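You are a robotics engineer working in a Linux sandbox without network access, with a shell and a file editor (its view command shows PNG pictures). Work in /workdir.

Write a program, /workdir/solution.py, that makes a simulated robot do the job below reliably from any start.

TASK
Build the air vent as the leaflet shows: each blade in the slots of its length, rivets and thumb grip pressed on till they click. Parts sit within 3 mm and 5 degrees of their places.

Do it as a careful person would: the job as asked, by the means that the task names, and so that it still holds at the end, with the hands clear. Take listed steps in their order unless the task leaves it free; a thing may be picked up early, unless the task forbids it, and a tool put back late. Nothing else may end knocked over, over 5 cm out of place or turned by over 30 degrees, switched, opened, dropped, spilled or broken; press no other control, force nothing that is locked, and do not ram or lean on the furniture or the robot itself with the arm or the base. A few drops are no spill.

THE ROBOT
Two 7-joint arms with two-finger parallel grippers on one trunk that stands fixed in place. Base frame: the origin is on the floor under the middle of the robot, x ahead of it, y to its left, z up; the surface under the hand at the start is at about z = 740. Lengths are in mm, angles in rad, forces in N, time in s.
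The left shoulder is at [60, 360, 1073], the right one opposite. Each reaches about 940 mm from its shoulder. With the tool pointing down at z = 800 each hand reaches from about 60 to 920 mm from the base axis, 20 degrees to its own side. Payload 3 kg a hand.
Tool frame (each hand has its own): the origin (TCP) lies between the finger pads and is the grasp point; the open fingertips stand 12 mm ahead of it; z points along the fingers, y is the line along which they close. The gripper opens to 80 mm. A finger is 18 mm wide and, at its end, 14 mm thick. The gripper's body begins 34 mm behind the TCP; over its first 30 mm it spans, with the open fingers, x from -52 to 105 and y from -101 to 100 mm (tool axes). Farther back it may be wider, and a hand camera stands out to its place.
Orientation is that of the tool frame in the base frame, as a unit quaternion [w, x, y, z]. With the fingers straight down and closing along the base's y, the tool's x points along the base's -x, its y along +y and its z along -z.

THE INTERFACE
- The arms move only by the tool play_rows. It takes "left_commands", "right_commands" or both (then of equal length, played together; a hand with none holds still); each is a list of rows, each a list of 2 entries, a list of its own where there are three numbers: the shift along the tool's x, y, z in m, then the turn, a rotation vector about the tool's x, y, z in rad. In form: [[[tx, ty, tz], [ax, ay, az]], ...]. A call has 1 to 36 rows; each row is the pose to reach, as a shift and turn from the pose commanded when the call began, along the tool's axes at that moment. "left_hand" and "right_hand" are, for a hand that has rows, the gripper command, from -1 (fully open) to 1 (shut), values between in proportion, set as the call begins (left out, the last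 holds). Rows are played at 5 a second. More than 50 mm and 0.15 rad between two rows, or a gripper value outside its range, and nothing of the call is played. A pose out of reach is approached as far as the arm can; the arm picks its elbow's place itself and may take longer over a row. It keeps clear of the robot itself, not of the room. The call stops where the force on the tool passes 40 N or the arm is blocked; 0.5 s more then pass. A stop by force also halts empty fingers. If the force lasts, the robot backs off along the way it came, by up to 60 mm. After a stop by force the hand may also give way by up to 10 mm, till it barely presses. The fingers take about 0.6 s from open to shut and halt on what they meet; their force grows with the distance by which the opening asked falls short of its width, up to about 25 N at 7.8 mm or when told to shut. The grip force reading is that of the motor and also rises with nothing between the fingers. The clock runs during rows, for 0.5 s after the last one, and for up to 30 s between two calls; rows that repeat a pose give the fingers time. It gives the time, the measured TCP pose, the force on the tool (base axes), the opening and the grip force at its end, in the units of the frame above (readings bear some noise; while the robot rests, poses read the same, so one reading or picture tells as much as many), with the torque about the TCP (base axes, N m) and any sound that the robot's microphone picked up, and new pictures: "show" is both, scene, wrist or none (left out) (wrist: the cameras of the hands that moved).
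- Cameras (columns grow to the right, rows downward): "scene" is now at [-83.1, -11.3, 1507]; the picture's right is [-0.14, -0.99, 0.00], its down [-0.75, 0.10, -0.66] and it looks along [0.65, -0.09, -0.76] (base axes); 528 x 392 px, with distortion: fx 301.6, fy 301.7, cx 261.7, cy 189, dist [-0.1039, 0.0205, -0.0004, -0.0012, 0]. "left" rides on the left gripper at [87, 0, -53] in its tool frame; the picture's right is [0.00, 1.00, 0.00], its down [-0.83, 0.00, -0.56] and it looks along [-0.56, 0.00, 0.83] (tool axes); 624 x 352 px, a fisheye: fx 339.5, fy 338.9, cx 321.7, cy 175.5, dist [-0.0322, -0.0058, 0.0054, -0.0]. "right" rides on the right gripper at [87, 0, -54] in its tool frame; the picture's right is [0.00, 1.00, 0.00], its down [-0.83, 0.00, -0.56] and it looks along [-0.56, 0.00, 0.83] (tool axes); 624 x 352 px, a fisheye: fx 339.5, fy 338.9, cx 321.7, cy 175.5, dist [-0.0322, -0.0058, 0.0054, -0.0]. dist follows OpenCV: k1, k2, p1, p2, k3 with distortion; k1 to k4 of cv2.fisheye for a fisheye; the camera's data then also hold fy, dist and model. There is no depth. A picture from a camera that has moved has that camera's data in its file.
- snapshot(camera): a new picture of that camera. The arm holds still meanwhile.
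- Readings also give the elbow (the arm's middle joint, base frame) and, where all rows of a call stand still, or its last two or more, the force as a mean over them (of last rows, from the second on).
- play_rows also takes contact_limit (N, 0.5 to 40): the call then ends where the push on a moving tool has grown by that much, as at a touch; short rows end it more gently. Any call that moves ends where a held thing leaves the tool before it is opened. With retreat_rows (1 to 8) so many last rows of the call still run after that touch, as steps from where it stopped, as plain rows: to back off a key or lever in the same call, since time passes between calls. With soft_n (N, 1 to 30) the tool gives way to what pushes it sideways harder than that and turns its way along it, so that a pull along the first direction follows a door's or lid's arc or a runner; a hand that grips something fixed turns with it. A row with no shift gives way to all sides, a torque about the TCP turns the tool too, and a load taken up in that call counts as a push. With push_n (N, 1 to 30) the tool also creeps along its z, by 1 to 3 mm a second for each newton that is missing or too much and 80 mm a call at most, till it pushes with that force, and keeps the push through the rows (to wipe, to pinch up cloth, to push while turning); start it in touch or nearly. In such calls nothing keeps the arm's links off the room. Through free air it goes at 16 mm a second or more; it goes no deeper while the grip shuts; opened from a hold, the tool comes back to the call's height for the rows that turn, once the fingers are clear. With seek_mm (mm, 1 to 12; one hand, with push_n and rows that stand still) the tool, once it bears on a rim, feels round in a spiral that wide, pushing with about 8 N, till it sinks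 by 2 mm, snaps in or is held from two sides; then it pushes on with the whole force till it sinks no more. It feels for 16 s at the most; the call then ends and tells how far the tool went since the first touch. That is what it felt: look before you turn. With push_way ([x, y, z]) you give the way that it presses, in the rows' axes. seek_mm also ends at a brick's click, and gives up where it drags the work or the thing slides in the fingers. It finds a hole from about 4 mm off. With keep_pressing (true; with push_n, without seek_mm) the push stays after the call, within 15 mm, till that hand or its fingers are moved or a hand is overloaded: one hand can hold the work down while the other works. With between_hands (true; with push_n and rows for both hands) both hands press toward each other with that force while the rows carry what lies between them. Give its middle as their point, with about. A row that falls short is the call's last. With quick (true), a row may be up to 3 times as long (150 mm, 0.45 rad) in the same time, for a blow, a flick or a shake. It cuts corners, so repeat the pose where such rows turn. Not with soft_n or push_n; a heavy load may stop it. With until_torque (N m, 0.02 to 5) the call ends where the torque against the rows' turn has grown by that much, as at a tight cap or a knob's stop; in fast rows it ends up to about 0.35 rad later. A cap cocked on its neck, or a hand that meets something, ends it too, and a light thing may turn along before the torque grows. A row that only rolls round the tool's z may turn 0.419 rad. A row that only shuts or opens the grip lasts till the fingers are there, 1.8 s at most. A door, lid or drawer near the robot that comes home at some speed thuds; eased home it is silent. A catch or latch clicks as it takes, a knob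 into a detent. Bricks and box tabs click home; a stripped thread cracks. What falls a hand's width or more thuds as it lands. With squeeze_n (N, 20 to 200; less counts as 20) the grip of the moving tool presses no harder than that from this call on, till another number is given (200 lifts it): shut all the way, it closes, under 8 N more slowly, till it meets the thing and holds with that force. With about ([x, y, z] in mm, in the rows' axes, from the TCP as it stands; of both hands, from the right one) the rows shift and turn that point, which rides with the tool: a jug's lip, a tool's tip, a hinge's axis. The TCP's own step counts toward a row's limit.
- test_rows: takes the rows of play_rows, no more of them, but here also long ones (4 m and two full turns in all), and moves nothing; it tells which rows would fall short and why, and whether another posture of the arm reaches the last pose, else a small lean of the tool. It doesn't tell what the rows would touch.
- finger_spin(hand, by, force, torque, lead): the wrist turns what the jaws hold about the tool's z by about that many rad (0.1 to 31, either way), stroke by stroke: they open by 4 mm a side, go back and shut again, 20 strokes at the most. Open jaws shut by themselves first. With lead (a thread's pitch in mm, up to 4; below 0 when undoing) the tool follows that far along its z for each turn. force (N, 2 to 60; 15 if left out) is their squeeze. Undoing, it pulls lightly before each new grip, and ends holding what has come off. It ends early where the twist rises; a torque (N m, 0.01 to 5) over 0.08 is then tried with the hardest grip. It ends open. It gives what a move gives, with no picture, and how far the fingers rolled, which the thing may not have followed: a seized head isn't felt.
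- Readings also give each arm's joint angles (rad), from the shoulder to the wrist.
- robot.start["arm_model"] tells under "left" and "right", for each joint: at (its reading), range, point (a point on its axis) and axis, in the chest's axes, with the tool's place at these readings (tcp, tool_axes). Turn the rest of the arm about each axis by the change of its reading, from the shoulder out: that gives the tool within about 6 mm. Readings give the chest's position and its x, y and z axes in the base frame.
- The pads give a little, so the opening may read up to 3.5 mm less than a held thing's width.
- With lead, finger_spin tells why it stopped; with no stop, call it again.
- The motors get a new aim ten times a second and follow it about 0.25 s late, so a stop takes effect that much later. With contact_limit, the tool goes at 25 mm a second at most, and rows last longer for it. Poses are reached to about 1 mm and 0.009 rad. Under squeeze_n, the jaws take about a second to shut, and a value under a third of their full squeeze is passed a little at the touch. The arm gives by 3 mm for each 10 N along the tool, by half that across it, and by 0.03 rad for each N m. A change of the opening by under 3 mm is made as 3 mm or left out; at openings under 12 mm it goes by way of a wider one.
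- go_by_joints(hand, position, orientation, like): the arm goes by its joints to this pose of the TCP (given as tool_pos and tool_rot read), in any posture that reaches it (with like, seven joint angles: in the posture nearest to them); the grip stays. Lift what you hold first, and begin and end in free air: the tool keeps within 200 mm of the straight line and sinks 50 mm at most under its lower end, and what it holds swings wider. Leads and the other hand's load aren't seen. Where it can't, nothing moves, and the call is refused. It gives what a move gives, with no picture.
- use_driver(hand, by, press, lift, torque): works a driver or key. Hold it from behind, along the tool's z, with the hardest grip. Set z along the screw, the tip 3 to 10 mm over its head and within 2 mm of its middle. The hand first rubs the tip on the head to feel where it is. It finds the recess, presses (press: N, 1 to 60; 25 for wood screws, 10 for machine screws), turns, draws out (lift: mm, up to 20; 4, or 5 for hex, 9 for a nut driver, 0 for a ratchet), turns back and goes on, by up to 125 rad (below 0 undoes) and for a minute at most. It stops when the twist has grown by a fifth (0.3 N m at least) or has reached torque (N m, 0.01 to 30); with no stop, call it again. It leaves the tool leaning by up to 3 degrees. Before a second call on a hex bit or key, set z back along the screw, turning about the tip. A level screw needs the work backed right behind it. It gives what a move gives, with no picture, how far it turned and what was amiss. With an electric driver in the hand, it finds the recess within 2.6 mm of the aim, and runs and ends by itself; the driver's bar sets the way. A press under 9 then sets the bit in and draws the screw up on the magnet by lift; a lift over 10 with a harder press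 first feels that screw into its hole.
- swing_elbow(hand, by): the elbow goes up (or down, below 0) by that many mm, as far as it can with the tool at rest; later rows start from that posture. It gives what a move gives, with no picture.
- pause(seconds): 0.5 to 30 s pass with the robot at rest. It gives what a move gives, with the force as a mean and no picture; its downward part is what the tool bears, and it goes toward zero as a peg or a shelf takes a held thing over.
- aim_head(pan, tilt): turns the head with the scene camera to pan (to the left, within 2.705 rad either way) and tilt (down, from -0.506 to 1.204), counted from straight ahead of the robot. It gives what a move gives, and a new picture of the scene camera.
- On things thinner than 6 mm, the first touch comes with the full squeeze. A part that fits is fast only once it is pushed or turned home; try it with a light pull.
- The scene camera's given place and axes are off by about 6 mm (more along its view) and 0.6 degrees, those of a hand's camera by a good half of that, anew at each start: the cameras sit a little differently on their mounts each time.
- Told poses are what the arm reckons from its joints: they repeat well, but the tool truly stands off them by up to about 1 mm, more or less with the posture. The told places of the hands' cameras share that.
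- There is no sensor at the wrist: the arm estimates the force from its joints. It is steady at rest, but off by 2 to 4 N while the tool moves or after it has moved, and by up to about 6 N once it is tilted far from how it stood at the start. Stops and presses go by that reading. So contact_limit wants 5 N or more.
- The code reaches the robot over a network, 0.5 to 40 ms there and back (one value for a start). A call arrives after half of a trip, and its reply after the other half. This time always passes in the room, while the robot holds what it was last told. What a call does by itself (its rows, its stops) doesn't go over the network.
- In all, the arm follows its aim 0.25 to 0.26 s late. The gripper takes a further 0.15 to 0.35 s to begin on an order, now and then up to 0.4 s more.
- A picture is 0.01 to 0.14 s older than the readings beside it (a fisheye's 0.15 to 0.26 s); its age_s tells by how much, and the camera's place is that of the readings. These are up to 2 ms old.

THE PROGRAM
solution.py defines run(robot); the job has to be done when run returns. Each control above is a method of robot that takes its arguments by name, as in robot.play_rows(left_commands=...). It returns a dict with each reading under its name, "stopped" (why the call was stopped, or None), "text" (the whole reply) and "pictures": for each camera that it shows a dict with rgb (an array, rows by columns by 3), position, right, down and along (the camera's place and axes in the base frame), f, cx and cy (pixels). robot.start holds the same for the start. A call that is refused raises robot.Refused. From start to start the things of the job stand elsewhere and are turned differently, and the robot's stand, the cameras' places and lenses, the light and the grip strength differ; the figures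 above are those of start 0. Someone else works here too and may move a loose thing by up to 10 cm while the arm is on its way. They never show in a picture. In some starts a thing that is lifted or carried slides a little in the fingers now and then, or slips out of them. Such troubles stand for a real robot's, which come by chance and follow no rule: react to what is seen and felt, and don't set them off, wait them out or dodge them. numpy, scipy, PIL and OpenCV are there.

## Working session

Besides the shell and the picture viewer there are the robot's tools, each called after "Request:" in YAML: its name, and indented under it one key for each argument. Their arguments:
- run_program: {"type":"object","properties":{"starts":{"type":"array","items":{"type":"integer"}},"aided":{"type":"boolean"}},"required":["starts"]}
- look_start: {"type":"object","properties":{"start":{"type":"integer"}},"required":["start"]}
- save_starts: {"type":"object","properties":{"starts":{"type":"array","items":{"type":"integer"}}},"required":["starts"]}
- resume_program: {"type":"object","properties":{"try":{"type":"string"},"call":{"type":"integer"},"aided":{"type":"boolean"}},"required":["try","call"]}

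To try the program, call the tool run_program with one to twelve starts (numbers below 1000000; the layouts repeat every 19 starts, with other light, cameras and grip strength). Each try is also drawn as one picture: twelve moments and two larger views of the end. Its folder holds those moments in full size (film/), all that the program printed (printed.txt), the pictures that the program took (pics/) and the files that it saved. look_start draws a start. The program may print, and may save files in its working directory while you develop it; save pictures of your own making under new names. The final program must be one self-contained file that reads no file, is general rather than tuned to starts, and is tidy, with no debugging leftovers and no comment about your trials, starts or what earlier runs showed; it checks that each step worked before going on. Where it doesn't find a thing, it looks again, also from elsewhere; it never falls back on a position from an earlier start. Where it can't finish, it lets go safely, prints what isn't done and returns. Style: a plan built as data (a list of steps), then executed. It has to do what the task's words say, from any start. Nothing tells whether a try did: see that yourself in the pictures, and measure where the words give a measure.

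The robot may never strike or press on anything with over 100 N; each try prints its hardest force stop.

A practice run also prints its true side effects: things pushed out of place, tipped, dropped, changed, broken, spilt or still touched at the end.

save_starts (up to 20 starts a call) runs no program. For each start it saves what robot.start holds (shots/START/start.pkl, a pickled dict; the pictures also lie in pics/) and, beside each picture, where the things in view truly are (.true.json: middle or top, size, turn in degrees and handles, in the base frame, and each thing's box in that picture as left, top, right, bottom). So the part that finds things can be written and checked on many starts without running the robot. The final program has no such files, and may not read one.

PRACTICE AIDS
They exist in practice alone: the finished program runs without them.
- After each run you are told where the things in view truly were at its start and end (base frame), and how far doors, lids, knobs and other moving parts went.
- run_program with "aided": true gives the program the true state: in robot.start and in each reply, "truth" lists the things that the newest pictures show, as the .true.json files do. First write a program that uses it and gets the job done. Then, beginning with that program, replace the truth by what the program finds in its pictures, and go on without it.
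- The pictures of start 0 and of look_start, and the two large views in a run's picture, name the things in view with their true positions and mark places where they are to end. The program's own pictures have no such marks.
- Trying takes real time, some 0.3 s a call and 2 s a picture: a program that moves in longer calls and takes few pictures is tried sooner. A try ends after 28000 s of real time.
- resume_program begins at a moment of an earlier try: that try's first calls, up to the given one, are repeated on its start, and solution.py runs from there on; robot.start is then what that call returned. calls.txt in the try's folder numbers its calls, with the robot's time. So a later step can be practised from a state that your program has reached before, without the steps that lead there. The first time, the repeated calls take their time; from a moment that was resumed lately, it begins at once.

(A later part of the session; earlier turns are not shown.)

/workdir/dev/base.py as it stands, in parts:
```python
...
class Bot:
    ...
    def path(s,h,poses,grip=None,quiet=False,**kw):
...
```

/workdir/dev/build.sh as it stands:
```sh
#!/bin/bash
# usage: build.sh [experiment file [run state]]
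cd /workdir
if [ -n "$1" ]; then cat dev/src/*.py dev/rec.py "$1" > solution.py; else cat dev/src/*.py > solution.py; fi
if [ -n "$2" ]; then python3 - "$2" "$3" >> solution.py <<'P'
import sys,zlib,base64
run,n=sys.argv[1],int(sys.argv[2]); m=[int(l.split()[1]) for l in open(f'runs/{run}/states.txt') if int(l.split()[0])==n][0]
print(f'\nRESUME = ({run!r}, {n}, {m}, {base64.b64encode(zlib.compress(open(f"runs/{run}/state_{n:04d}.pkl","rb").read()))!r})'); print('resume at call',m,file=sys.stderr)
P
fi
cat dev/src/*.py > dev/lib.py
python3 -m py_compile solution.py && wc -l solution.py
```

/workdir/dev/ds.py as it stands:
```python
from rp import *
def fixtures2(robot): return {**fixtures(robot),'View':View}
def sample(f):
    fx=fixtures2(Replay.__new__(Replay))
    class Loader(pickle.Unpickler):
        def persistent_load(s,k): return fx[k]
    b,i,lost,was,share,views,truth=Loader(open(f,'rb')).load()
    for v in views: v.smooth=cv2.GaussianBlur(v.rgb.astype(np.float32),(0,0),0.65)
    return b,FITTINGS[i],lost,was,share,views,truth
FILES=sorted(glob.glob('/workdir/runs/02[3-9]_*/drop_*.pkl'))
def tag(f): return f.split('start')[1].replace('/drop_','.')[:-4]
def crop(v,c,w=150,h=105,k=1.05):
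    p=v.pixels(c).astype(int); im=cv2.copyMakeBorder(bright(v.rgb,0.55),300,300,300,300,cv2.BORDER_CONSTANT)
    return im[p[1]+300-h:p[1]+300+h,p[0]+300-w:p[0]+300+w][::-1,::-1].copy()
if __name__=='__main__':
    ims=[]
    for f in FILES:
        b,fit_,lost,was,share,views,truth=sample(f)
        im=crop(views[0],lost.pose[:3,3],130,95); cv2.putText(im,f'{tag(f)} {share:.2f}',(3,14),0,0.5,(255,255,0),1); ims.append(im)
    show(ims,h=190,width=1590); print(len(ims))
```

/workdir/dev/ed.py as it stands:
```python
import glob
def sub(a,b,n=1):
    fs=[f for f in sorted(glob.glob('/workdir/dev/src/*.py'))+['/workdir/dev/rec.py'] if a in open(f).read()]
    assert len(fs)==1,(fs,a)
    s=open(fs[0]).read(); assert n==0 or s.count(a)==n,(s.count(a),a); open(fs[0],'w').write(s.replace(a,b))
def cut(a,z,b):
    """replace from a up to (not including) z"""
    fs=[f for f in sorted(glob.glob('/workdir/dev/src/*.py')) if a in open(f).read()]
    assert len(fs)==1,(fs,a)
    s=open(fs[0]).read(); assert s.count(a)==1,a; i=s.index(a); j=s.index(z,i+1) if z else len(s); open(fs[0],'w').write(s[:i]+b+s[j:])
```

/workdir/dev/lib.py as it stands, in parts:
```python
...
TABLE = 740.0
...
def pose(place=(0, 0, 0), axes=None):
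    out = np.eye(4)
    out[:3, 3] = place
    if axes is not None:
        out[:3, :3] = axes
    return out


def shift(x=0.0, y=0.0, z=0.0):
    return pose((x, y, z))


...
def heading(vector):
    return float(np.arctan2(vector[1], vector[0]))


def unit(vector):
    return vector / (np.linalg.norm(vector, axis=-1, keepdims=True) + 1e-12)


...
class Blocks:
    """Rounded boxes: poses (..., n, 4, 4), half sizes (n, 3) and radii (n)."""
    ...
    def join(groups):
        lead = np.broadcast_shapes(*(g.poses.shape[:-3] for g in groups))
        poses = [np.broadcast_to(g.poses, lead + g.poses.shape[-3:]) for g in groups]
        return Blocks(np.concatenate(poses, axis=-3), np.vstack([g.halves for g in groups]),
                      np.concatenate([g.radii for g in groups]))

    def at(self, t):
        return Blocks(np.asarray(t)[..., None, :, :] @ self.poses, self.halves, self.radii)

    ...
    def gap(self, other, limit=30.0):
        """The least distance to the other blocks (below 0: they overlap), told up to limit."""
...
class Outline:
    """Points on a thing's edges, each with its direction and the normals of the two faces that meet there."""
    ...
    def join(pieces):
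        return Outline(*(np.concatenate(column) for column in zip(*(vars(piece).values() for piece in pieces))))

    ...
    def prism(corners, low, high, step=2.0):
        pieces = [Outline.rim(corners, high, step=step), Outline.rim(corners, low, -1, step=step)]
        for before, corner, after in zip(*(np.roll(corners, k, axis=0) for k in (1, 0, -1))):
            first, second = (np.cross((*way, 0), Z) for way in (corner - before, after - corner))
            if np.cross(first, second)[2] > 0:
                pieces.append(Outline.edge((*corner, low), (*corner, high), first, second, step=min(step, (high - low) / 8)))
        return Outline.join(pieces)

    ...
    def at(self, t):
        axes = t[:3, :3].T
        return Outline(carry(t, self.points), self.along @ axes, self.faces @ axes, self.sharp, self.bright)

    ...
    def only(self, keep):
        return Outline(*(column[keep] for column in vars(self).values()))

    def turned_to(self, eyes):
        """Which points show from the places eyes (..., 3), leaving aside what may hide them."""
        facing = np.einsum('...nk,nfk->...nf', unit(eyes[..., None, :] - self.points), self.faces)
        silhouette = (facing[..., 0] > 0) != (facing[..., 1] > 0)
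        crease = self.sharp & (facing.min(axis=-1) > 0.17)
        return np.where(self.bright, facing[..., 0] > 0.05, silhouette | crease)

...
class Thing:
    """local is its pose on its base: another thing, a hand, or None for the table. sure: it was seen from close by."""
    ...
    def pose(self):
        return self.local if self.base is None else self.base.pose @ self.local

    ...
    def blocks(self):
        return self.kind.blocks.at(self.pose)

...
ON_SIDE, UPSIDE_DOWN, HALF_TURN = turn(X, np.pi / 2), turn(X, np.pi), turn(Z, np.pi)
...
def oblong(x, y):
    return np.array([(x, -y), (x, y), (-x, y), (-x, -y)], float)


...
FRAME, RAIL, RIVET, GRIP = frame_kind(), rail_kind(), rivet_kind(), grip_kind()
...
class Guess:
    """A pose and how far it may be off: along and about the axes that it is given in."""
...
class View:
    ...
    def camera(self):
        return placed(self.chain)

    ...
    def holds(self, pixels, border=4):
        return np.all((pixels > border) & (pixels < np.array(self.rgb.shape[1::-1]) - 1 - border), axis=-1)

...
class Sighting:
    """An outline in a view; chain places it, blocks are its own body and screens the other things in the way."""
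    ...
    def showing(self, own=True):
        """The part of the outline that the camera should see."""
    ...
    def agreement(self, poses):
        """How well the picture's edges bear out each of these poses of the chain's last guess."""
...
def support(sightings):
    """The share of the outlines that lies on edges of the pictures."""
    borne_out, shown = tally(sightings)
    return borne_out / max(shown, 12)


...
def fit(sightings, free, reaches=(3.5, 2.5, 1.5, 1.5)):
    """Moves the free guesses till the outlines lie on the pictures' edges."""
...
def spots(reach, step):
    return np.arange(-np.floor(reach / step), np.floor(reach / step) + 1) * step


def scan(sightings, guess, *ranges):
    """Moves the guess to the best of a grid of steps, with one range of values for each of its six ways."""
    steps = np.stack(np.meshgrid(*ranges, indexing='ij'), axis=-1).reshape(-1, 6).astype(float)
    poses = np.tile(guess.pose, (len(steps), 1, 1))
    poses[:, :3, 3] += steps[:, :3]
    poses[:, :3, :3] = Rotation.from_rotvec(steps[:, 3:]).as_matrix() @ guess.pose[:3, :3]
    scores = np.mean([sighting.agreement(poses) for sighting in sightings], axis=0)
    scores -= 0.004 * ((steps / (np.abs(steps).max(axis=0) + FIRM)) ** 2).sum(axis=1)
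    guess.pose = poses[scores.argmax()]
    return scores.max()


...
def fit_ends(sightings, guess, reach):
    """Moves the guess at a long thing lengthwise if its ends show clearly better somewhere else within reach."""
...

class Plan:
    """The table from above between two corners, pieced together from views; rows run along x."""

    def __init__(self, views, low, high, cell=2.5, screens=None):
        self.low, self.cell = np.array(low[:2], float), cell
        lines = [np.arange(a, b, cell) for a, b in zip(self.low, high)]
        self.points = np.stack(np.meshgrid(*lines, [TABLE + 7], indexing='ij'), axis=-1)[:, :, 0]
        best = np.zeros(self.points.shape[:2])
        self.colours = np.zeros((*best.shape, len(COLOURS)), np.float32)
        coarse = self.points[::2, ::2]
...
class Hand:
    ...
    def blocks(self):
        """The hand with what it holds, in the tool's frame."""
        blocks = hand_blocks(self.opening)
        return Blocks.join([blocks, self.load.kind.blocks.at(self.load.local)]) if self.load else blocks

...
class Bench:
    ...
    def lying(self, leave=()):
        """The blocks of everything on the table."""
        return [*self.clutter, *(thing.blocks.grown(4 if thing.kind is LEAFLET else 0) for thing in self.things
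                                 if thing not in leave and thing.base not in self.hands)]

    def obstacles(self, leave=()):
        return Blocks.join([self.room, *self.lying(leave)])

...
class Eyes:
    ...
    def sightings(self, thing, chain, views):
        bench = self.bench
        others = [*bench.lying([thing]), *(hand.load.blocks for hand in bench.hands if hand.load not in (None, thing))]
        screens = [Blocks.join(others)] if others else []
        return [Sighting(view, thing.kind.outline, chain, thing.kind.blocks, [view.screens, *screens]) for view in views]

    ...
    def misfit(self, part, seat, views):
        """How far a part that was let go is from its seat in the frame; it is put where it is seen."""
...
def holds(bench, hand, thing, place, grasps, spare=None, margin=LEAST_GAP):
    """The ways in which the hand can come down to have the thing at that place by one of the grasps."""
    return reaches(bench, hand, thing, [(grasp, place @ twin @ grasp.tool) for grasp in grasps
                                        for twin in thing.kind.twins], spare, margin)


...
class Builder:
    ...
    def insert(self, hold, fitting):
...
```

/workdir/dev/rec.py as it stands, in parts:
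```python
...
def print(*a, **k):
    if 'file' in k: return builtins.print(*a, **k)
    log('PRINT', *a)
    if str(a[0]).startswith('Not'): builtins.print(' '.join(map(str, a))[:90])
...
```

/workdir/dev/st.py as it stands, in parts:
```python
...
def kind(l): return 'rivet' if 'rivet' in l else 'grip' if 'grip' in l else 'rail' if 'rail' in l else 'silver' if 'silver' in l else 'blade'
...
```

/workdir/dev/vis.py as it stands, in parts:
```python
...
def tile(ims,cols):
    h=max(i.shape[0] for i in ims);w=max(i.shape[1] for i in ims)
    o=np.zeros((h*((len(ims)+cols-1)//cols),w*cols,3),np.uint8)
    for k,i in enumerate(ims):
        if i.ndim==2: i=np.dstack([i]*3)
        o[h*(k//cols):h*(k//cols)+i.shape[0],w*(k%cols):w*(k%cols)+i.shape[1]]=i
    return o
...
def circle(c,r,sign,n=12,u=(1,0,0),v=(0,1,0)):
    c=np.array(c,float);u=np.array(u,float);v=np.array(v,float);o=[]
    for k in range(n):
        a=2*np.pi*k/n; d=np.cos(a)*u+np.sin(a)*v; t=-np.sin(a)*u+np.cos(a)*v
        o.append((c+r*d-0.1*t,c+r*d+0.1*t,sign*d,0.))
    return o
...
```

View /workdir/pics/a.png

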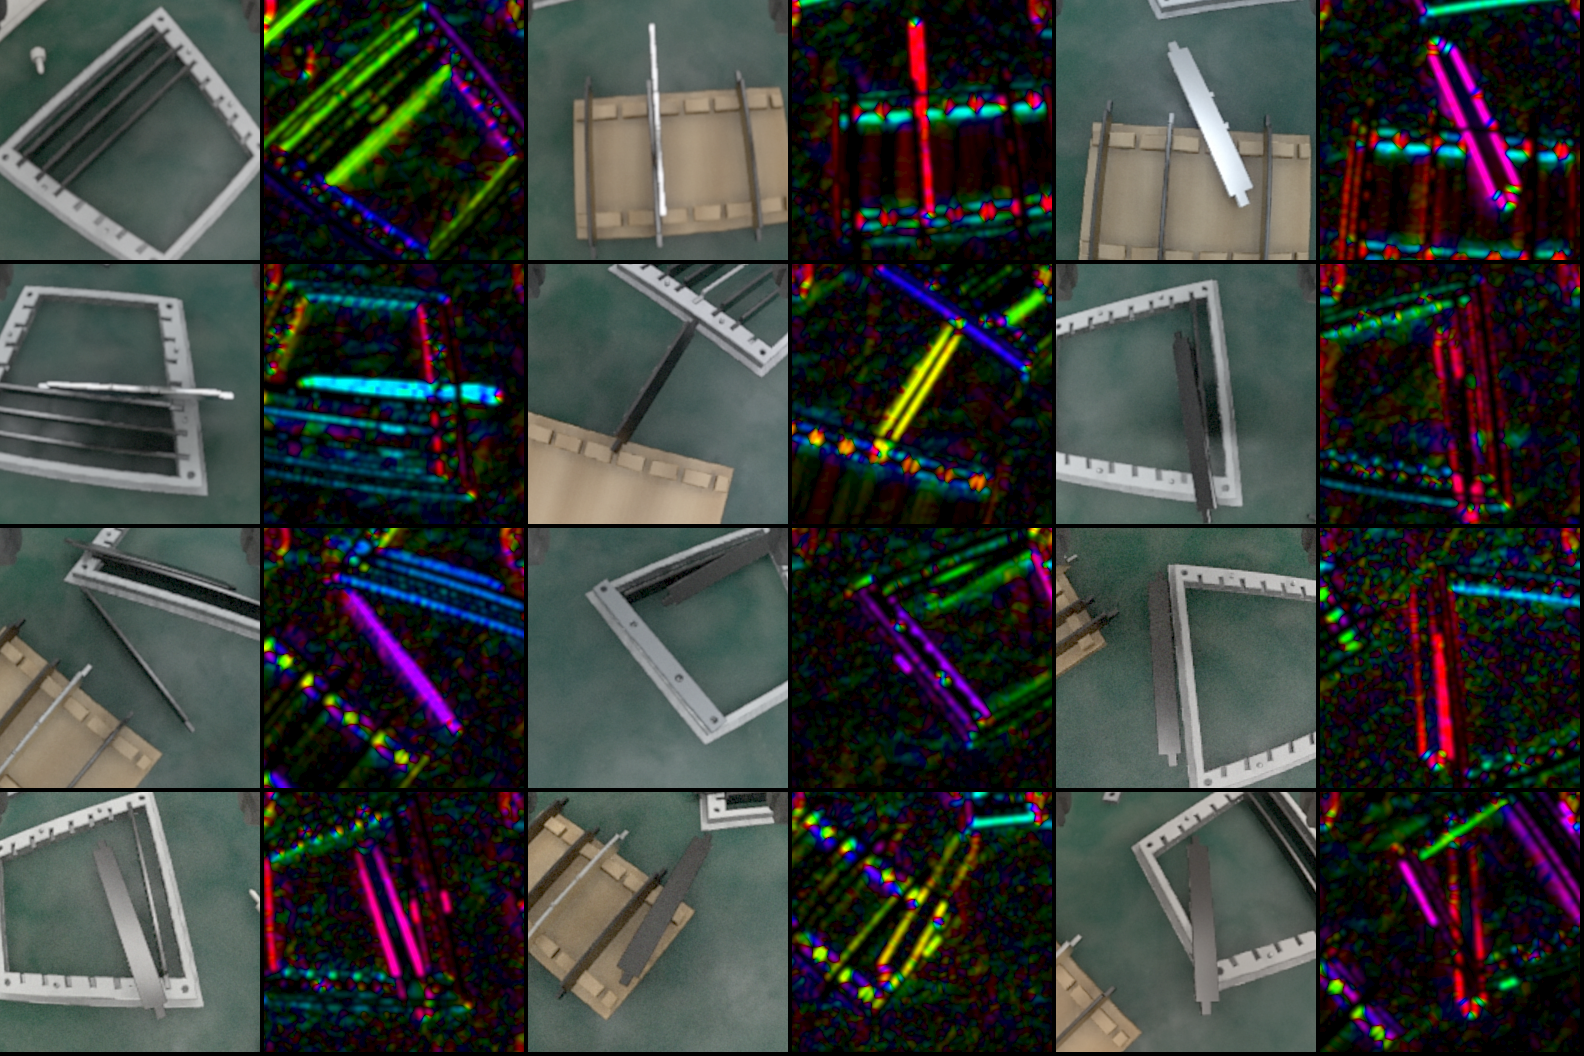

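```bash
cd /workdir/dev && cat > c40.py <<'E'
from ds import *
import copy
def unexplained(view, known):
    """Strength and doubled direction, as a complex number, of the picture's edges that the known blocks don't make."""
    across, down = view.slopes
    edges = ((across + 1j * down) ** 2).mean(axis=2)
    edges *= np.tanh(np.sqrt(np.abs(edges)) / SAT) ** 2 / (np.abs(edges) + 1e-9)
    boxes = Outline.join([Outline.prism(oblong(x, y), -z, z).at(t) for t, (x, y, z) in zip(known.poses, known.halves)])
    mask = np.ones(edges.shape, np.uint8)
    for pixel in view.pixels(Sighting(view, boxes, (), known).showing().points):
        cv2.circle(mask, np.round(pixel).astype(int).tolist(), 3, 0, -1)
    return np.dstack([edges.real * mask, edges.imag * mask]).astype(np.float32)
SAT=0.06
def scores(view, image, outline, poses):
    axes, middles = poses[:, :3, :3].swapaxes(1, 2), poses[:, None, :3, 3]
    points = outline.points @ axes + middles
    pixels = view.pixels(points)
    along = unit(view.pixels(points + 0.1 * outline.along @ axes) - pixels)
    edges = view.sample(image, pixels)
    match = edges[..., 0] * (along[..., 1] ** 2 - along[..., 0] ** 2) - 2 * edges[..., 1] * along[..., 0] * along[..., 1]
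    shows = outline.turned_to(((view.camera[:3, 3] - middles) @ poses[:, :3, :3])[:, 0])
    return (np.sqrt(np.maximum(match, 0)) * shows * view.holds(pixels)).sum(axis=1) / (shows.sum(axis=1) + 5)
def jitter(poses, spread, rng):
    steps = rng.normal(size=(len(poses), 6)) * spread
    moves = np.tile(np.eye(4), (len(poses), 1, 1))
    moves[:, :3, :3], moves[:, :3, 3] = Rotation.from_rotvec(steps[:, 3:]).as_matrix(), steps[:, :3]
    return poses @ moves
def hunt(kind, views, known, middle, reach, rng, N=12000):
    images = [unexplained(view, known) for view in views]
    outline = kind.outline.only(rng.permutation(len(kind.outline.points))[:110])
    poses = np.tile(np.eye(4), (N, 1, 1))
    poses[:, :3, :3] = Rotation.from_euler('ZYX', rng.uniform(-1, 1, (N, 3)) * (np.pi, 0.2, np.pi)).as_matrix()
    poses[:, :3, 3] = (*middle[:2], TABLE + 18) + rng.uniform(-1, 1, (N, 3)) * (reach, reach, 16)
    for blur in (6, 4.5, 3.5, 2.5, 1.8, 1.2, 0.8):
        marks = np.mean([scores(view, cv2.GaussianBlur(image, (0, 0), blur), outline, poses) for view, image in zip(views, images)], axis=0)
        order = np.argsort(-marks)
        best = poses[order[:150]]; top = marks[order[0]]
        poses = np.concatenate([best, jitter(np.repeat(best, 15, axis=0), blur * np.array([2, .6, .6, .08, .8 / kind.size, .8 / kind.size]), rng)])
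    return best, top
def true_of(truth, lost, b):
    c=[t for t in truth if abs(max(t['size'])-2*lost.kind.size)<3.5 and ('rail' in t['name'])==(lost.kind is RAIL) and 'frame' not in t['name'] and 'rack' not in t['name']]
    return min(c,key=lambda t:np.linalg.norm(np.array(t['centre'])-lost.pose[:3,3])) if c else None
def tell(p,t):
    d=p[:3,3]-t['centre']; ax=p[:3,0]; yaw=(np.degrees(heading(ax))-t['yaw']+90)%180-90
    return f"along {d@ax:5.1f} across {d@np.cross(Z,ax):5.1f} z {d[2]:5.1f} yaw {yaw:6.1f} tilt {np.degrees(np.arccos(p[2,2])):4.0f}/{t['tilt']}"
if __name__=='__main__':
  for f in FILES[int(sys.argv[1])::2]:
    b,fit_,lost,was,share,views,truth=sample(f)
    if lost.base: continue
    t=true_of(truth,lost,b); t0=time.time()
    known=Blocks.join(b.bench.lying([lost]))
    best,top=hunt(lost.kind,views,known,was[:3,3],90,np.random.default_rng(0))
    g=Guess(best[0],(3,3,3,.05,.05,.05)); S=b.eyes.sightings(lost,(g,),views); fit(S,[g]); fit_ends(S,g,25)
    print(tag(f),lost.kind.name[:12],f'{top:.2f}',tell(best[0],t),'|',tell(g.pose,t),f'sup {support(S):.2f} gap {lost.kind.blocks.at(g.pose).gap(Blocks.join([b.bench.room,known])):.1f}',round(time.time()-t0),flush=True)
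E
(OMP_NUM_THREADS=1 python3 c40.py 0 > /tmp/a0 2>&1 & OMP_NUM_THREADS=1 python3 c40.py 1 > /tmp/a1 2>&1; wait); cat /tmp/a0 /tmp/a1 | sort
```

```text
100.0 black 169 mm 0.64 along   2.5 across   0.0 z  -0.2 yaw   -0.2 tilt    4/0 | along   1.7 across  -0.1 z  -0.7 yaw   -0.0 tilt    0/0 sup 0.86 gap -8.0 5
100.1 silver 161 m 0.46 along  -1.8 across  -1.9 z  -7.1 yaw    2.5 tilt   10/3 | along  -0.3 across  -0.5 z  -6.6 yaw    2.0 tilt    8/3 sup 0.50 gap -7.6 5
101.0 black 185 mm 0.62 along  -1.4 across  -0.2 z  -2.2 yaw    0.3 tilt    4/0 | along  -0.3 across  -0.5 z  -1.3 yaw    0.4 tilt    1/0 sup 0.73 gap -1.8 5
101.1 black 177 mm 0.63 along  54.7 across  11.0 z -20.3 yaw  -34.3 tilt  180/5 | along  55.3 across  11.7 z -20.7 yaw  -34.5 tilt  179/5 sup 0.73 gap -2.0 5
101.2 keeper rail 0.77 along   0.1 across  -0.3 z   1.3 yaw   89.3 tilt   91/90 | along   0.4 across   0.4 z  -1.3 yaw   89.7 tilt   87/90 sup 0.77 gap -1.6 5
102.0 black 169 mm 0.62 along   1.5 across  -0.3 z  -0.1 yaw    0.4 tilt    1/0 | along   0.9 across  -0.3 z   0.4 yaw    0.5 tilt    1/0 sup 0.75 gap -7.4 5
102.1 silver 161 m 0.78 along  -0.4 across  -1.5 z   1.2 yaw   -0.1 tilt   85/94 | along  -0.3 across  -1.7 z  -0.5 yaw   -0.2 tilt   88/94 sup 0.84 gap -2.3 5
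103.0 silver 161 m 0.53 along  11.6 across   1.1 z  -1.6 yaw   -1.4 tilt    9/8 | along  10.2 across  -0.3 z   0.2 yaw    0.1 tilt    8/8 sup 0.68 gap 0.4 4
105.0 black 145 mm 0.61 along  -2.6 across  -0.9 z   1.0 yaw    0.7 tilt  179/0 | along  -1.5 across  -0.6 z  -0.5 yaw    0.4 tilt  180/0 sup 0.77 gap -4.2 5
105.1 black 137 mm 0.59 along  -3.6 across   1.5 z  -1.8 yaw   -0.5 tilt   20/25 | along  -2.0 across   1.0 z  -0.2 yaw   -0.6 tilt   22/25 sup 0.80 gap -2.3 5
106.0 black 177 mm 0.61 along   1.3 across   1.8 z  -2.7 yaw    0.3 tilt    5/0 | along   1.9 across   1.4 z  -1.1 yaw    0.1 tilt    1/0 sup 0.83 gap -8.0 5
106.1 black 169 mm 0.55 along  -0.5 across  -0.3 z  -1.5 yaw    0.8 tilt   89/90 | along  -1.7 across  -0.1 z  -1.4 yaw    0.6 tilt   86/90 sup 0.69 gap -2.1 5
106.2 keeper rail 0.84 along  -1.6 across   0.4 z   0.2 yaw  -89.8 tilt  179/180 | along  -1.3 across   0.1 z  -2.2 yaw  -89.4 tilt  176/180 sup 0.78 gap -3.5 5
107.0 black 177 mm 0.46 along  28.1 across -39.2 z -20.5 yaw   -4.4 tilt  172/47 | along  27.7 across -40.4 z -22.3 yaw   -4.6 tilt  167/47 sup 0.29 gap -23.2 5
107.1 black 169 mm 0.67 along  -2.3 across  -0.0 z  -2.8 yaw    0.2 tilt    2/0 | along  -0.9 across   0.0 z  -2.6 yaw   -0.4 tilt    1/0 sup 0.84 gap -2.7 5
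107.2 keeper rail 0.41 along  83.3 across  83.8 z -13.9 yaw  -11.2 tilt  101/0 | along  82.4 across  85.3 z -21.9 yaw  -11.9 tilt  102/0 sup 0.68 gap -11.8 5
108.0 black 177 mm 0.65 along  -0.5 across   1.2 z  -0.5 yaw   -0.3 tilt   91/90 | along  -1.0 across   0.9 z   0.1 yaw   -0.2 tilt   88/90 sup 0.72 gap -0.7 5
108.1 black 169 mm 0.51 along  -0.1 across  -0.4 z  -2.1 yaw    0.2 tilt  107/93 | along  -0.9 across  -0.5 z  -2.0 yaw   -0.1 tilt  102/93 sup 0.67 gap -3.2 4
108.2 keeper rail 0.75 along  -1.0 across   0.1 z  -0.9 yaw   89.8 tilt    8/0 | along  -1.0 across  -0.0 z  -1.1 yaw   89.8 tilt    6/0 sup 0.77 gap -1.4 4
109.0 black 185 mm 0.65 along   1.5 across   1.1 z   1.0 yaw   -0.2 tilt   78/90 | along  -0.4 across   0.7 z   1.7 yaw   -0.6 tilt   82/90 sup 0.53 gap -0.3 5
109.1 black 177 mm 0.61 along   0.5 across  -0.4 z   1.5 yaw   -0.1 tilt   99/91 | along   0.2 across  -0.1 z  -1.6 yaw   -0.6 tilt   96/91 sup 0.69 gap -2.7 4
109.2 keeper rail 0.39 along -48.9 across -86.2 z -16.4 yaw   -9.7 tilt   64/0 | along -51.8 across -87.9 z -18.0 yaw  -11.3 tilt   71/0 sup 0.56 gap -9.1 5
110.0 black 169 mm 0.51 along  -0.0 across   0.5 z   0.0 yaw    0.3 tilt  101/102 | along  -0.3 across   0.5 z  -1.2 yaw    0.3 tilt  102/102 sup 0.67 gap -1.5 5
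110.1 silver 161 m 0.78 along   0.0 across  -1.6 z   1.0 yaw    0.0 tilt   94/94 | along  -0.2 across  -1.7 z  -0.1 yaw    0.3 tilt   97/94 sup 0.88 gap -1.6 5
111.0 black 177 mm 0.65 along   0.0 across   0.7 z   0.1 yaw    0.5 tilt  100/88 | along  -0.8 across   0.6 z  -1.1 yaw    0.6 tilt   97/88 sup 0.74 gap -2.1 4
111.1 black 169 mm 0.60 along   0.6 across  -0.7 z  -0.8 yaw   -0.2 tilt   80/88 | along   1.6 across  -0.6 z  -0.4 yaw    0.0 tilt   86/88 sup 0.74 gap -1.7 4
```

```bash
cd /workdir && python3 - <<'E'
import sys; sys.path.insert(0,'/workdir/dev')
from ed import *
sub('''class Plan:
    """The table from above''','''def strange_edges(view, known):
    """The picture's edges that the known blocks don't make; each pixel has the cosine and sine of twice its slope."""
    across, down = view.slopes
    edges = ((across + 1j * down) ** 2).mean(axis=2)
    edges *= np.tanh(np.sqrt(np.abs(edges)) / 0.06) ** 2 / (np.abs(edges) + 1e-9)
    boxes = Outline.join([Outline.prism(oblong(x, y), -z, z).at(t) for t, (x, y, z) in zip(known.poses, known.halves)])
    strange = np.ones(edges.shape, np.uint8)
    for pixel in view.pixels(Sighting(view, boxes, (), known).showing().points):
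        cv2.circle(strange, np.round(pixel).astype(int).tolist(), 3, 0, -1)
    return np.float32(np.dstack([edges.real * strange, edges.imag * strange]))


def likeness(view, edges, outline, poses):
    """How well the outline runs along the view's strange edges in each of the poses."""
    axes, middles = poses[:, :3, :3], poses[:, None, :3, 3]
    points = outline.points @ axes.swapaxes(1, 2) + middles
    pixels = view.pixels(points)
    right, down = unit(view.pixels(points + 0.1 * outline.along @ axes.swapaxes(1, 2)) - pixels).transpose(2, 0, 1)
    cosine, sine = view.sample(edges, pixels).transpose(2, 0, 1)
    match = np.sqrt(np.maximum(cosine * (down ** 2 - right ** 2) - 2 * sine * right * down, 0))
    shows = outline.turned_to(((view.camera[:3, 3] - middles) @ axes)[:, 0])
    return (match * shows * view.holds(pixels)).sum(axis=1) / (shows.sum(axis=1) + 5)


def hunt(kind, views, known, middle, reach, dice):
    """The likeliest pose, at any slant, of a thing on or among the known blocks: a swarm of poses closes in on it."""
    edges = [strange_edges(view, known) for view in views]
    outline = kind.outline.only(dice.permutation(len(kind.outline.points))[:110 if kind.slender else 250])
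    steps = dice.uniform(-1, 1, (12000, 6)) * (reach, reach, 16, np.pi, 0.2 if kind.slender else np.pi / 2, np.pi)
    poses = many_poses(steps[:, :3] + (*middle[:2], TABLE + 18), Rotation.from_euler('ZYX', steps[:, 3:]))
    spread = np.array([2, 0.6, 0.6, 0.08, 0.8 / kind.size, 0.8 / kind.size])
    for blur in (6, 4.5, 3.5, 2.5, 1.8, 1.2, 0.8):
        scores = np.mean([likeness(view, cv2.GaussianBlur(image, (0, 0), blur), outline, poses)
                          for view, image in zip(views, edges)], axis=0)
        order = np.argsort(-scores)[:500]
        off_ground = np.clip(np.abs(kind.blocks.at(poses[order]).gap(known, 10)) - blur, 0, 5)
        best = poses[order[np.argsort(0.015 * off_ground - scores[order])[:150]]]
        steps = blur * spread * dice.normal(size=(15 * len(best), 6))
        poses = np.vstack([best, np.repeat(best, 15, axis=0) @ many_poses(steps[:, :3], Rotation.from_rotvec(steps[:, 3:]))])
    return best[0]


class Plan:
    """The table from above''')
sub('''def shift(x=0.0''','''def many_poses(places, rotations):
    out = np.tile(np.eye(4), (len(places), 1, 1))
    out[:, :3, 3], out[:, :3, :3] = places, rotations.as_matrix()
    return out


def shift(x=0.0''')
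sub('''    poses = np.tile(guess.pose, (len(steps), 1, 1))
    poses[:, :3, 3] += steps[:, :3]
    poses[:, :3, :3] = Rotation.from_rotvec(steps[:, 3:]).as_matrix() @ guess.pose[:3, :3]
''','''    poses = many_poses(guess.pose[:3, 3] + steps[:, :3],
                       Rotation.from_rotvec(steps[:, 3:]) * Rotation.from_matrix(guess.pose[:3, :3]))
''')
E
dev/build.sh dev/e0.py; cd dev; cat > c41.py <<'E'
from c40 import *
import lib
for f in FILES[int(sys.argv[1])::2]:
    b,fit_,lost,was,share,views,truth=sample(f)
    if lost.base: continue
    t=true_of(truth,lost,b); t0=time.time(); kind=lost.kind
    known=b.bench.obstacles([lost])
    sups=[]; plain=lib.support
    def sup(S): sups.append((round(float(plain(S)),2),sum(len(s.found) for s in S))); return plain(S)
    lib.support=sup
    try: m=b.eyes.misfit(Thing(kind,fit_.place,b.bench.frame),fit_.place,views)
    except Trouble as e: m=-1
    lib.support=plain
    out=f'{tag(f)} seat {m:.1f} {sups[-1]}'
    for seed in (0,1):
        p=lib.hunt(kind,views,known,was[:3,3],90,np.random.default_rng(seed))
        g=Guess(p,(3,3,3,.05,.05,.05)); S=b.eyes.sightings(lost,(g,),views); fit(S,[g]); fit_ends(S,g,25)
        ends=[Sighting(s.view,s.outline.only(np.abs(s.outline.points[:,0])>kind.size-11.5),s.chain,s.blocks,s.screens) for s in S]
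        sc=[]
        for flip in (np.eye(4),UPSIDE_DOWN):
            keep=g.pose; g.pose=keep@flip
            sc.append(np.mean([e.agreement(g.pose@np.array([shift(x,0,z) for x in spots(3,.5) for z in spots(1,.5)])) for e in ends],axis=0).max()); g.pose=keep
        out+=f' | {tell(g.pose,t).replace("along","a").replace("across","c")} s {support(S):.2f} g {kind.blocks.at(g.pose).gap(known):.0f} flip {sc[0]-sc[1]:.2f}' if seed==0 else f' | {np.linalg.norm(g.pose[:3,3]-t["centre"]):.0f} {support(S):.2f}'
    print(out,round(time.time()-t0),flush=True)
E
(OMP_NUM_THREADS=1 python3 c41.py 0 > /tmp/a0 2>&1 & OMP_NUM_THREADS=1 python3 c41.py 1 > /tmp/a1 2>&1; wait); cat /tmp/a0 /tmp/a1 | sort
```

```text
2373 solution.py
100.0 seat 0.5 (0.87, 1233) | a  -0.3 c  -0.5 z  -0.0 yaw   -0.1 tilt  180/0 s 0.84 g -4 flip 0.08 | 14 0.57 10
100.1 seat inf (0.14, 655) | a  -0.3 c  -0.8 z  -2.0 yaw    0.4 tilt    3/3 s 0.76 g -1 flip 0.01 | 4 0.51 10
101.0 seat inf (0.06, 1197) | a   0.0 c  -0.1 z  -0.0 yaw    0.4 tilt    1/0 s 0.76 g -0 flip -0.01 | 0 0.76 9
101.1 seat inf (0.05, 1156) | a -47.0 c -12.1 z -19.3 yaw  -34.5 tilt    0/5 s 0.75 g -0 flip 0.03 | 61 0.77 9
101.2 seat inf (0.41, 848) | a  -0.5 c  -0.1 z  -1.0 yaw   89.7 tilt   94/90 s 0.77 g -1 flip 0.00 | 1 0.76 9
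102.0 seat 0.7 (0.81, 781) | a   0.1 c   0.8 z  -0.2 yaw    0.5 tilt  179/0 s 0.77 g -4 flip 0.15 | 1 0.77 10
102.1 seat inf (0.28, 646) | a  -0.1 c  -1.7 z   0.4 yaw   -0.2 tilt   89/94 s 0.83 g -1 flip 0.35 | 2 0.85 10
103.0 seat inf (0.1, 1061) | a   4.2 c  -0.2 z  -1.7 yaw    0.1 tilt    8/8 s 0.72 g -1 flip -0.00 | 2 0.79 10
105.0 seat 0.8 (0.76, 866) | a   0.6 c   0.8 z  -0.2 yaw    0.4 tilt  180/0 s 0.73 g -4 flip 0.12 | 1 0.74 10
105.1 seat inf (0.04, 694) | a  -1.4 c   1.0 z   0.0 yaw   -0.6 tilt   22/25 s 0.79 g -2 flip 0.02 | 3 0.76 10
106.0 seat 1.0 (0.88, 891) | a   0.8 c  -1.2 z  -0.6 yaw    0.0 tilt  179/0 s 0.83 g -5 flip 0.14 | 1 0.84 10
106.1 seat inf (0.2, 919) | a   0.9 c   0.6 z  -0.7 yaw    0.5 tilt   93/90 s 0.67 g -1 flip 0.26 | 1 0.70 10
106.2 seat inf (0.4, 750) | a  -1.6 c  -0.1 z  -1.1 yaw  -89.4 tilt  178/180 s 0.80 g -2 flip 0.00 | 2 0.79 10
107.0 seat inf (0.14, 884) | a  45.8 c -48.2 z -14.4 yaw   -3.9 tilt   86/47 s 0.41 g -2 flip 0.04 | 47 0.56 10
107.1 seat inf (0.05, 1149) | a  -1.1 c   0.2 z  -0.5 yaw   -0.4 tilt  179/0 s 0.85 g -1 flip 0.01 | 9 0.78 9
107.2 seat 1.8 (0.67, 1153) | a  85.8 c  94.0 z -10.6 yaw  -12.0 tilt   94/0 s 0.28 g -2 flip -0.00 | 103 0.26 9
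108.0 seat inf (0.09, 1044) | a  -1.1 c   0.7 z  -0.1 yaw   -0.3 tilt   89/90 s 0.73 g -1 flip 0.21 | 1 0.72 8
108.1 seat inf (0.34, 984) | a   1.0 c   0.3 z  -1.6 yaw    0.0 tilt  102/93 s 0.66 g -3 flip 0.24 | 2 0.69 8
108.2 seat inf (0.34, 773) | a  -1.4 c  -0.2 z  -0.8 yaw   89.8 tilt    5/0 s 0.78 g -1 flip -0.00 | 2 0.78 8
109.0 seat inf (0.06, 1194) | a   0.2 c   0.7 z   2.8 yaw   -0.4 tilt   82/90 s 0.52 g 1 flip -0.14 | 3 0.67 9
109.1 seat inf (0.03, 743) | a  -0.3 c  -0.0 z  -1.6 yaw   -0.6 tilt   95/91 s 0.66 g -3 flip 0.18 | 7 0.58 8
109.2 seat 0.8 (0.87, 1104) | a  59.3 c  93.5 z  -7.6 yaw  -11.6 tilt   93/0 s 0.30 g -4 flip -0.00 | 130 0.31 8
110.0 seat inf (0.13, 1069) | a   0.1 c  -0.3 z  -0.5 yaw    0.3 tilt  102/102 s 0.69 g -1 flip 0.24 | 1 0.59 8
110.1 seat inf (0.07, 865) | a  -0.1 c  -1.9 z   0.4 yaw    0.3 tilt   95/94 s 0.90 g -1 flip 0.35 | 2 0.90 8
111.0 seat inf (0.13, 1084) | a   1.4 c  -0.8 z  -0.1 yaw    0.5 tilt   92/88 s 0.77 g -1 flip 0.24 | 2 0.74 7
111.1 seat inf (0.08, 366) | a   1.5 c  -0.5 z   0.5 yaw    0.3 tilt   87/88 s 0.72 g -1 flip 0.17 | 2 0.72 7
```

```bash
cd /workdir && ls dev dev/src runs | head -150 && wc -l dev/src/* && cat dev/build.sh
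```

```text
dev:
base.py
build.sh
c1.py
c10.py
c11.py
c12.py
c13.py
c14.py
c15.py
c16.py
c17.py
c2.py
c20.py
c21.py
c22.py
c23.py
c24.py
c25.py
c26.py
c27.py
c28.py
c29.py
c3.py
c30.py
c31.py
c32.py
c33.py
c34.py
c35.py
c36.py
c37.py
c38.py
c39.py
c4.py
c40.py
c41.py
c5.py
c6.py
c7.py
c8.py
c9.py
cal0.pkl
ds.py
dv.py
e0.py
e1.py
e2.py
e3.py
e4.py
e5.py
e6.py
e7.py
ed.py
grips.pkl
layouts.pkl
lg.sh
lib.py
rec.py
rp.py
sheet.py
src
src_022
src_023pre
st.py
t1.py
t2.py
t3.py
t4.py
t5.py
t6.py
t7.py
t8.py
t9.py
tr.sh
vis.py
vw.py

dev/src:
10_geometry.py
20_arm.py
30_shapes.py
35_kinds.py
40_sight.py
50_hand.py
60_bench.py
65_eyes.py
70_ways.py
80_work.py
90_plan.py

runs:
002_start1
003_start0
004_start0
005_start0
006_start0
007_start0
007_start1
007_start11
007_start3
008_start0
009_start0
009_start1
009_start2
009_start3
009_start4
009_start5
009_start6
009_start7
009_start8
009_start9
010_start4
011_start4
012_start1
012_start4
013_start4
014_start1
015_start1
016_start1
017_start4
018_start4
019_start4
020_start19
020_start20
020_start21
020_start22
020_start24
020_start25
020_start26
020_start27
020_start28
020_start29
020_start30
020_start31
021_start32
021_start33
021_start34
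021_start35
021_start36
021_start37
021_start38
021_start39
021_start40
021_start47
021_start49
021_start50
022_start41
022_start42
022_start43
   179 dev/src/10_geometry.py
   118 dev/src/20_arm.py
   108 dev/src/30_shapes.py
   209 dev/src/35_kinds.py
   365 dev/src/40_sight.py
   147 dev/src/50_hand.py
   127 dev/src/60_bench.py
   377 dev/src/65_eyes.py
   217 dev/src/70_ways.py
   370 dev/src/80_work.py
    44 dev/src/90_plan.py
  2261 total
#!/bin/bash
# usage: build.sh [experiment file [run state]]
cd /workdir
if [ -n "$1" ]; then cat dev/src/*.py dev/rec.py "$1" > solution.py; else cat dev/src/*.py > solution.py; fi
if [ -n "$2" ]; then python3 - "$2" "$3" >> solution.py <<'P'
import sys,zlib,base64
run,n=sys.argv[1],int(sys.argv[2]); m=[int(l.split()[1]) for l in open(f'runs/{run}/states.txt') if int(l.split()[0])==n][0]
print(f'\nRESUME = ({run!r}, {n}, {m}, {base64.b64encode(zlib.compress(open(f"runs/{run}/state_{n:04d}.pkl","rb").read()))!r})'); print('resume at call',m,file=sys.stderr)
P
fi
cat dev/src/*.py > dev/lib.py
python3 -m py_compile solution.py && wc -l solution.py
```

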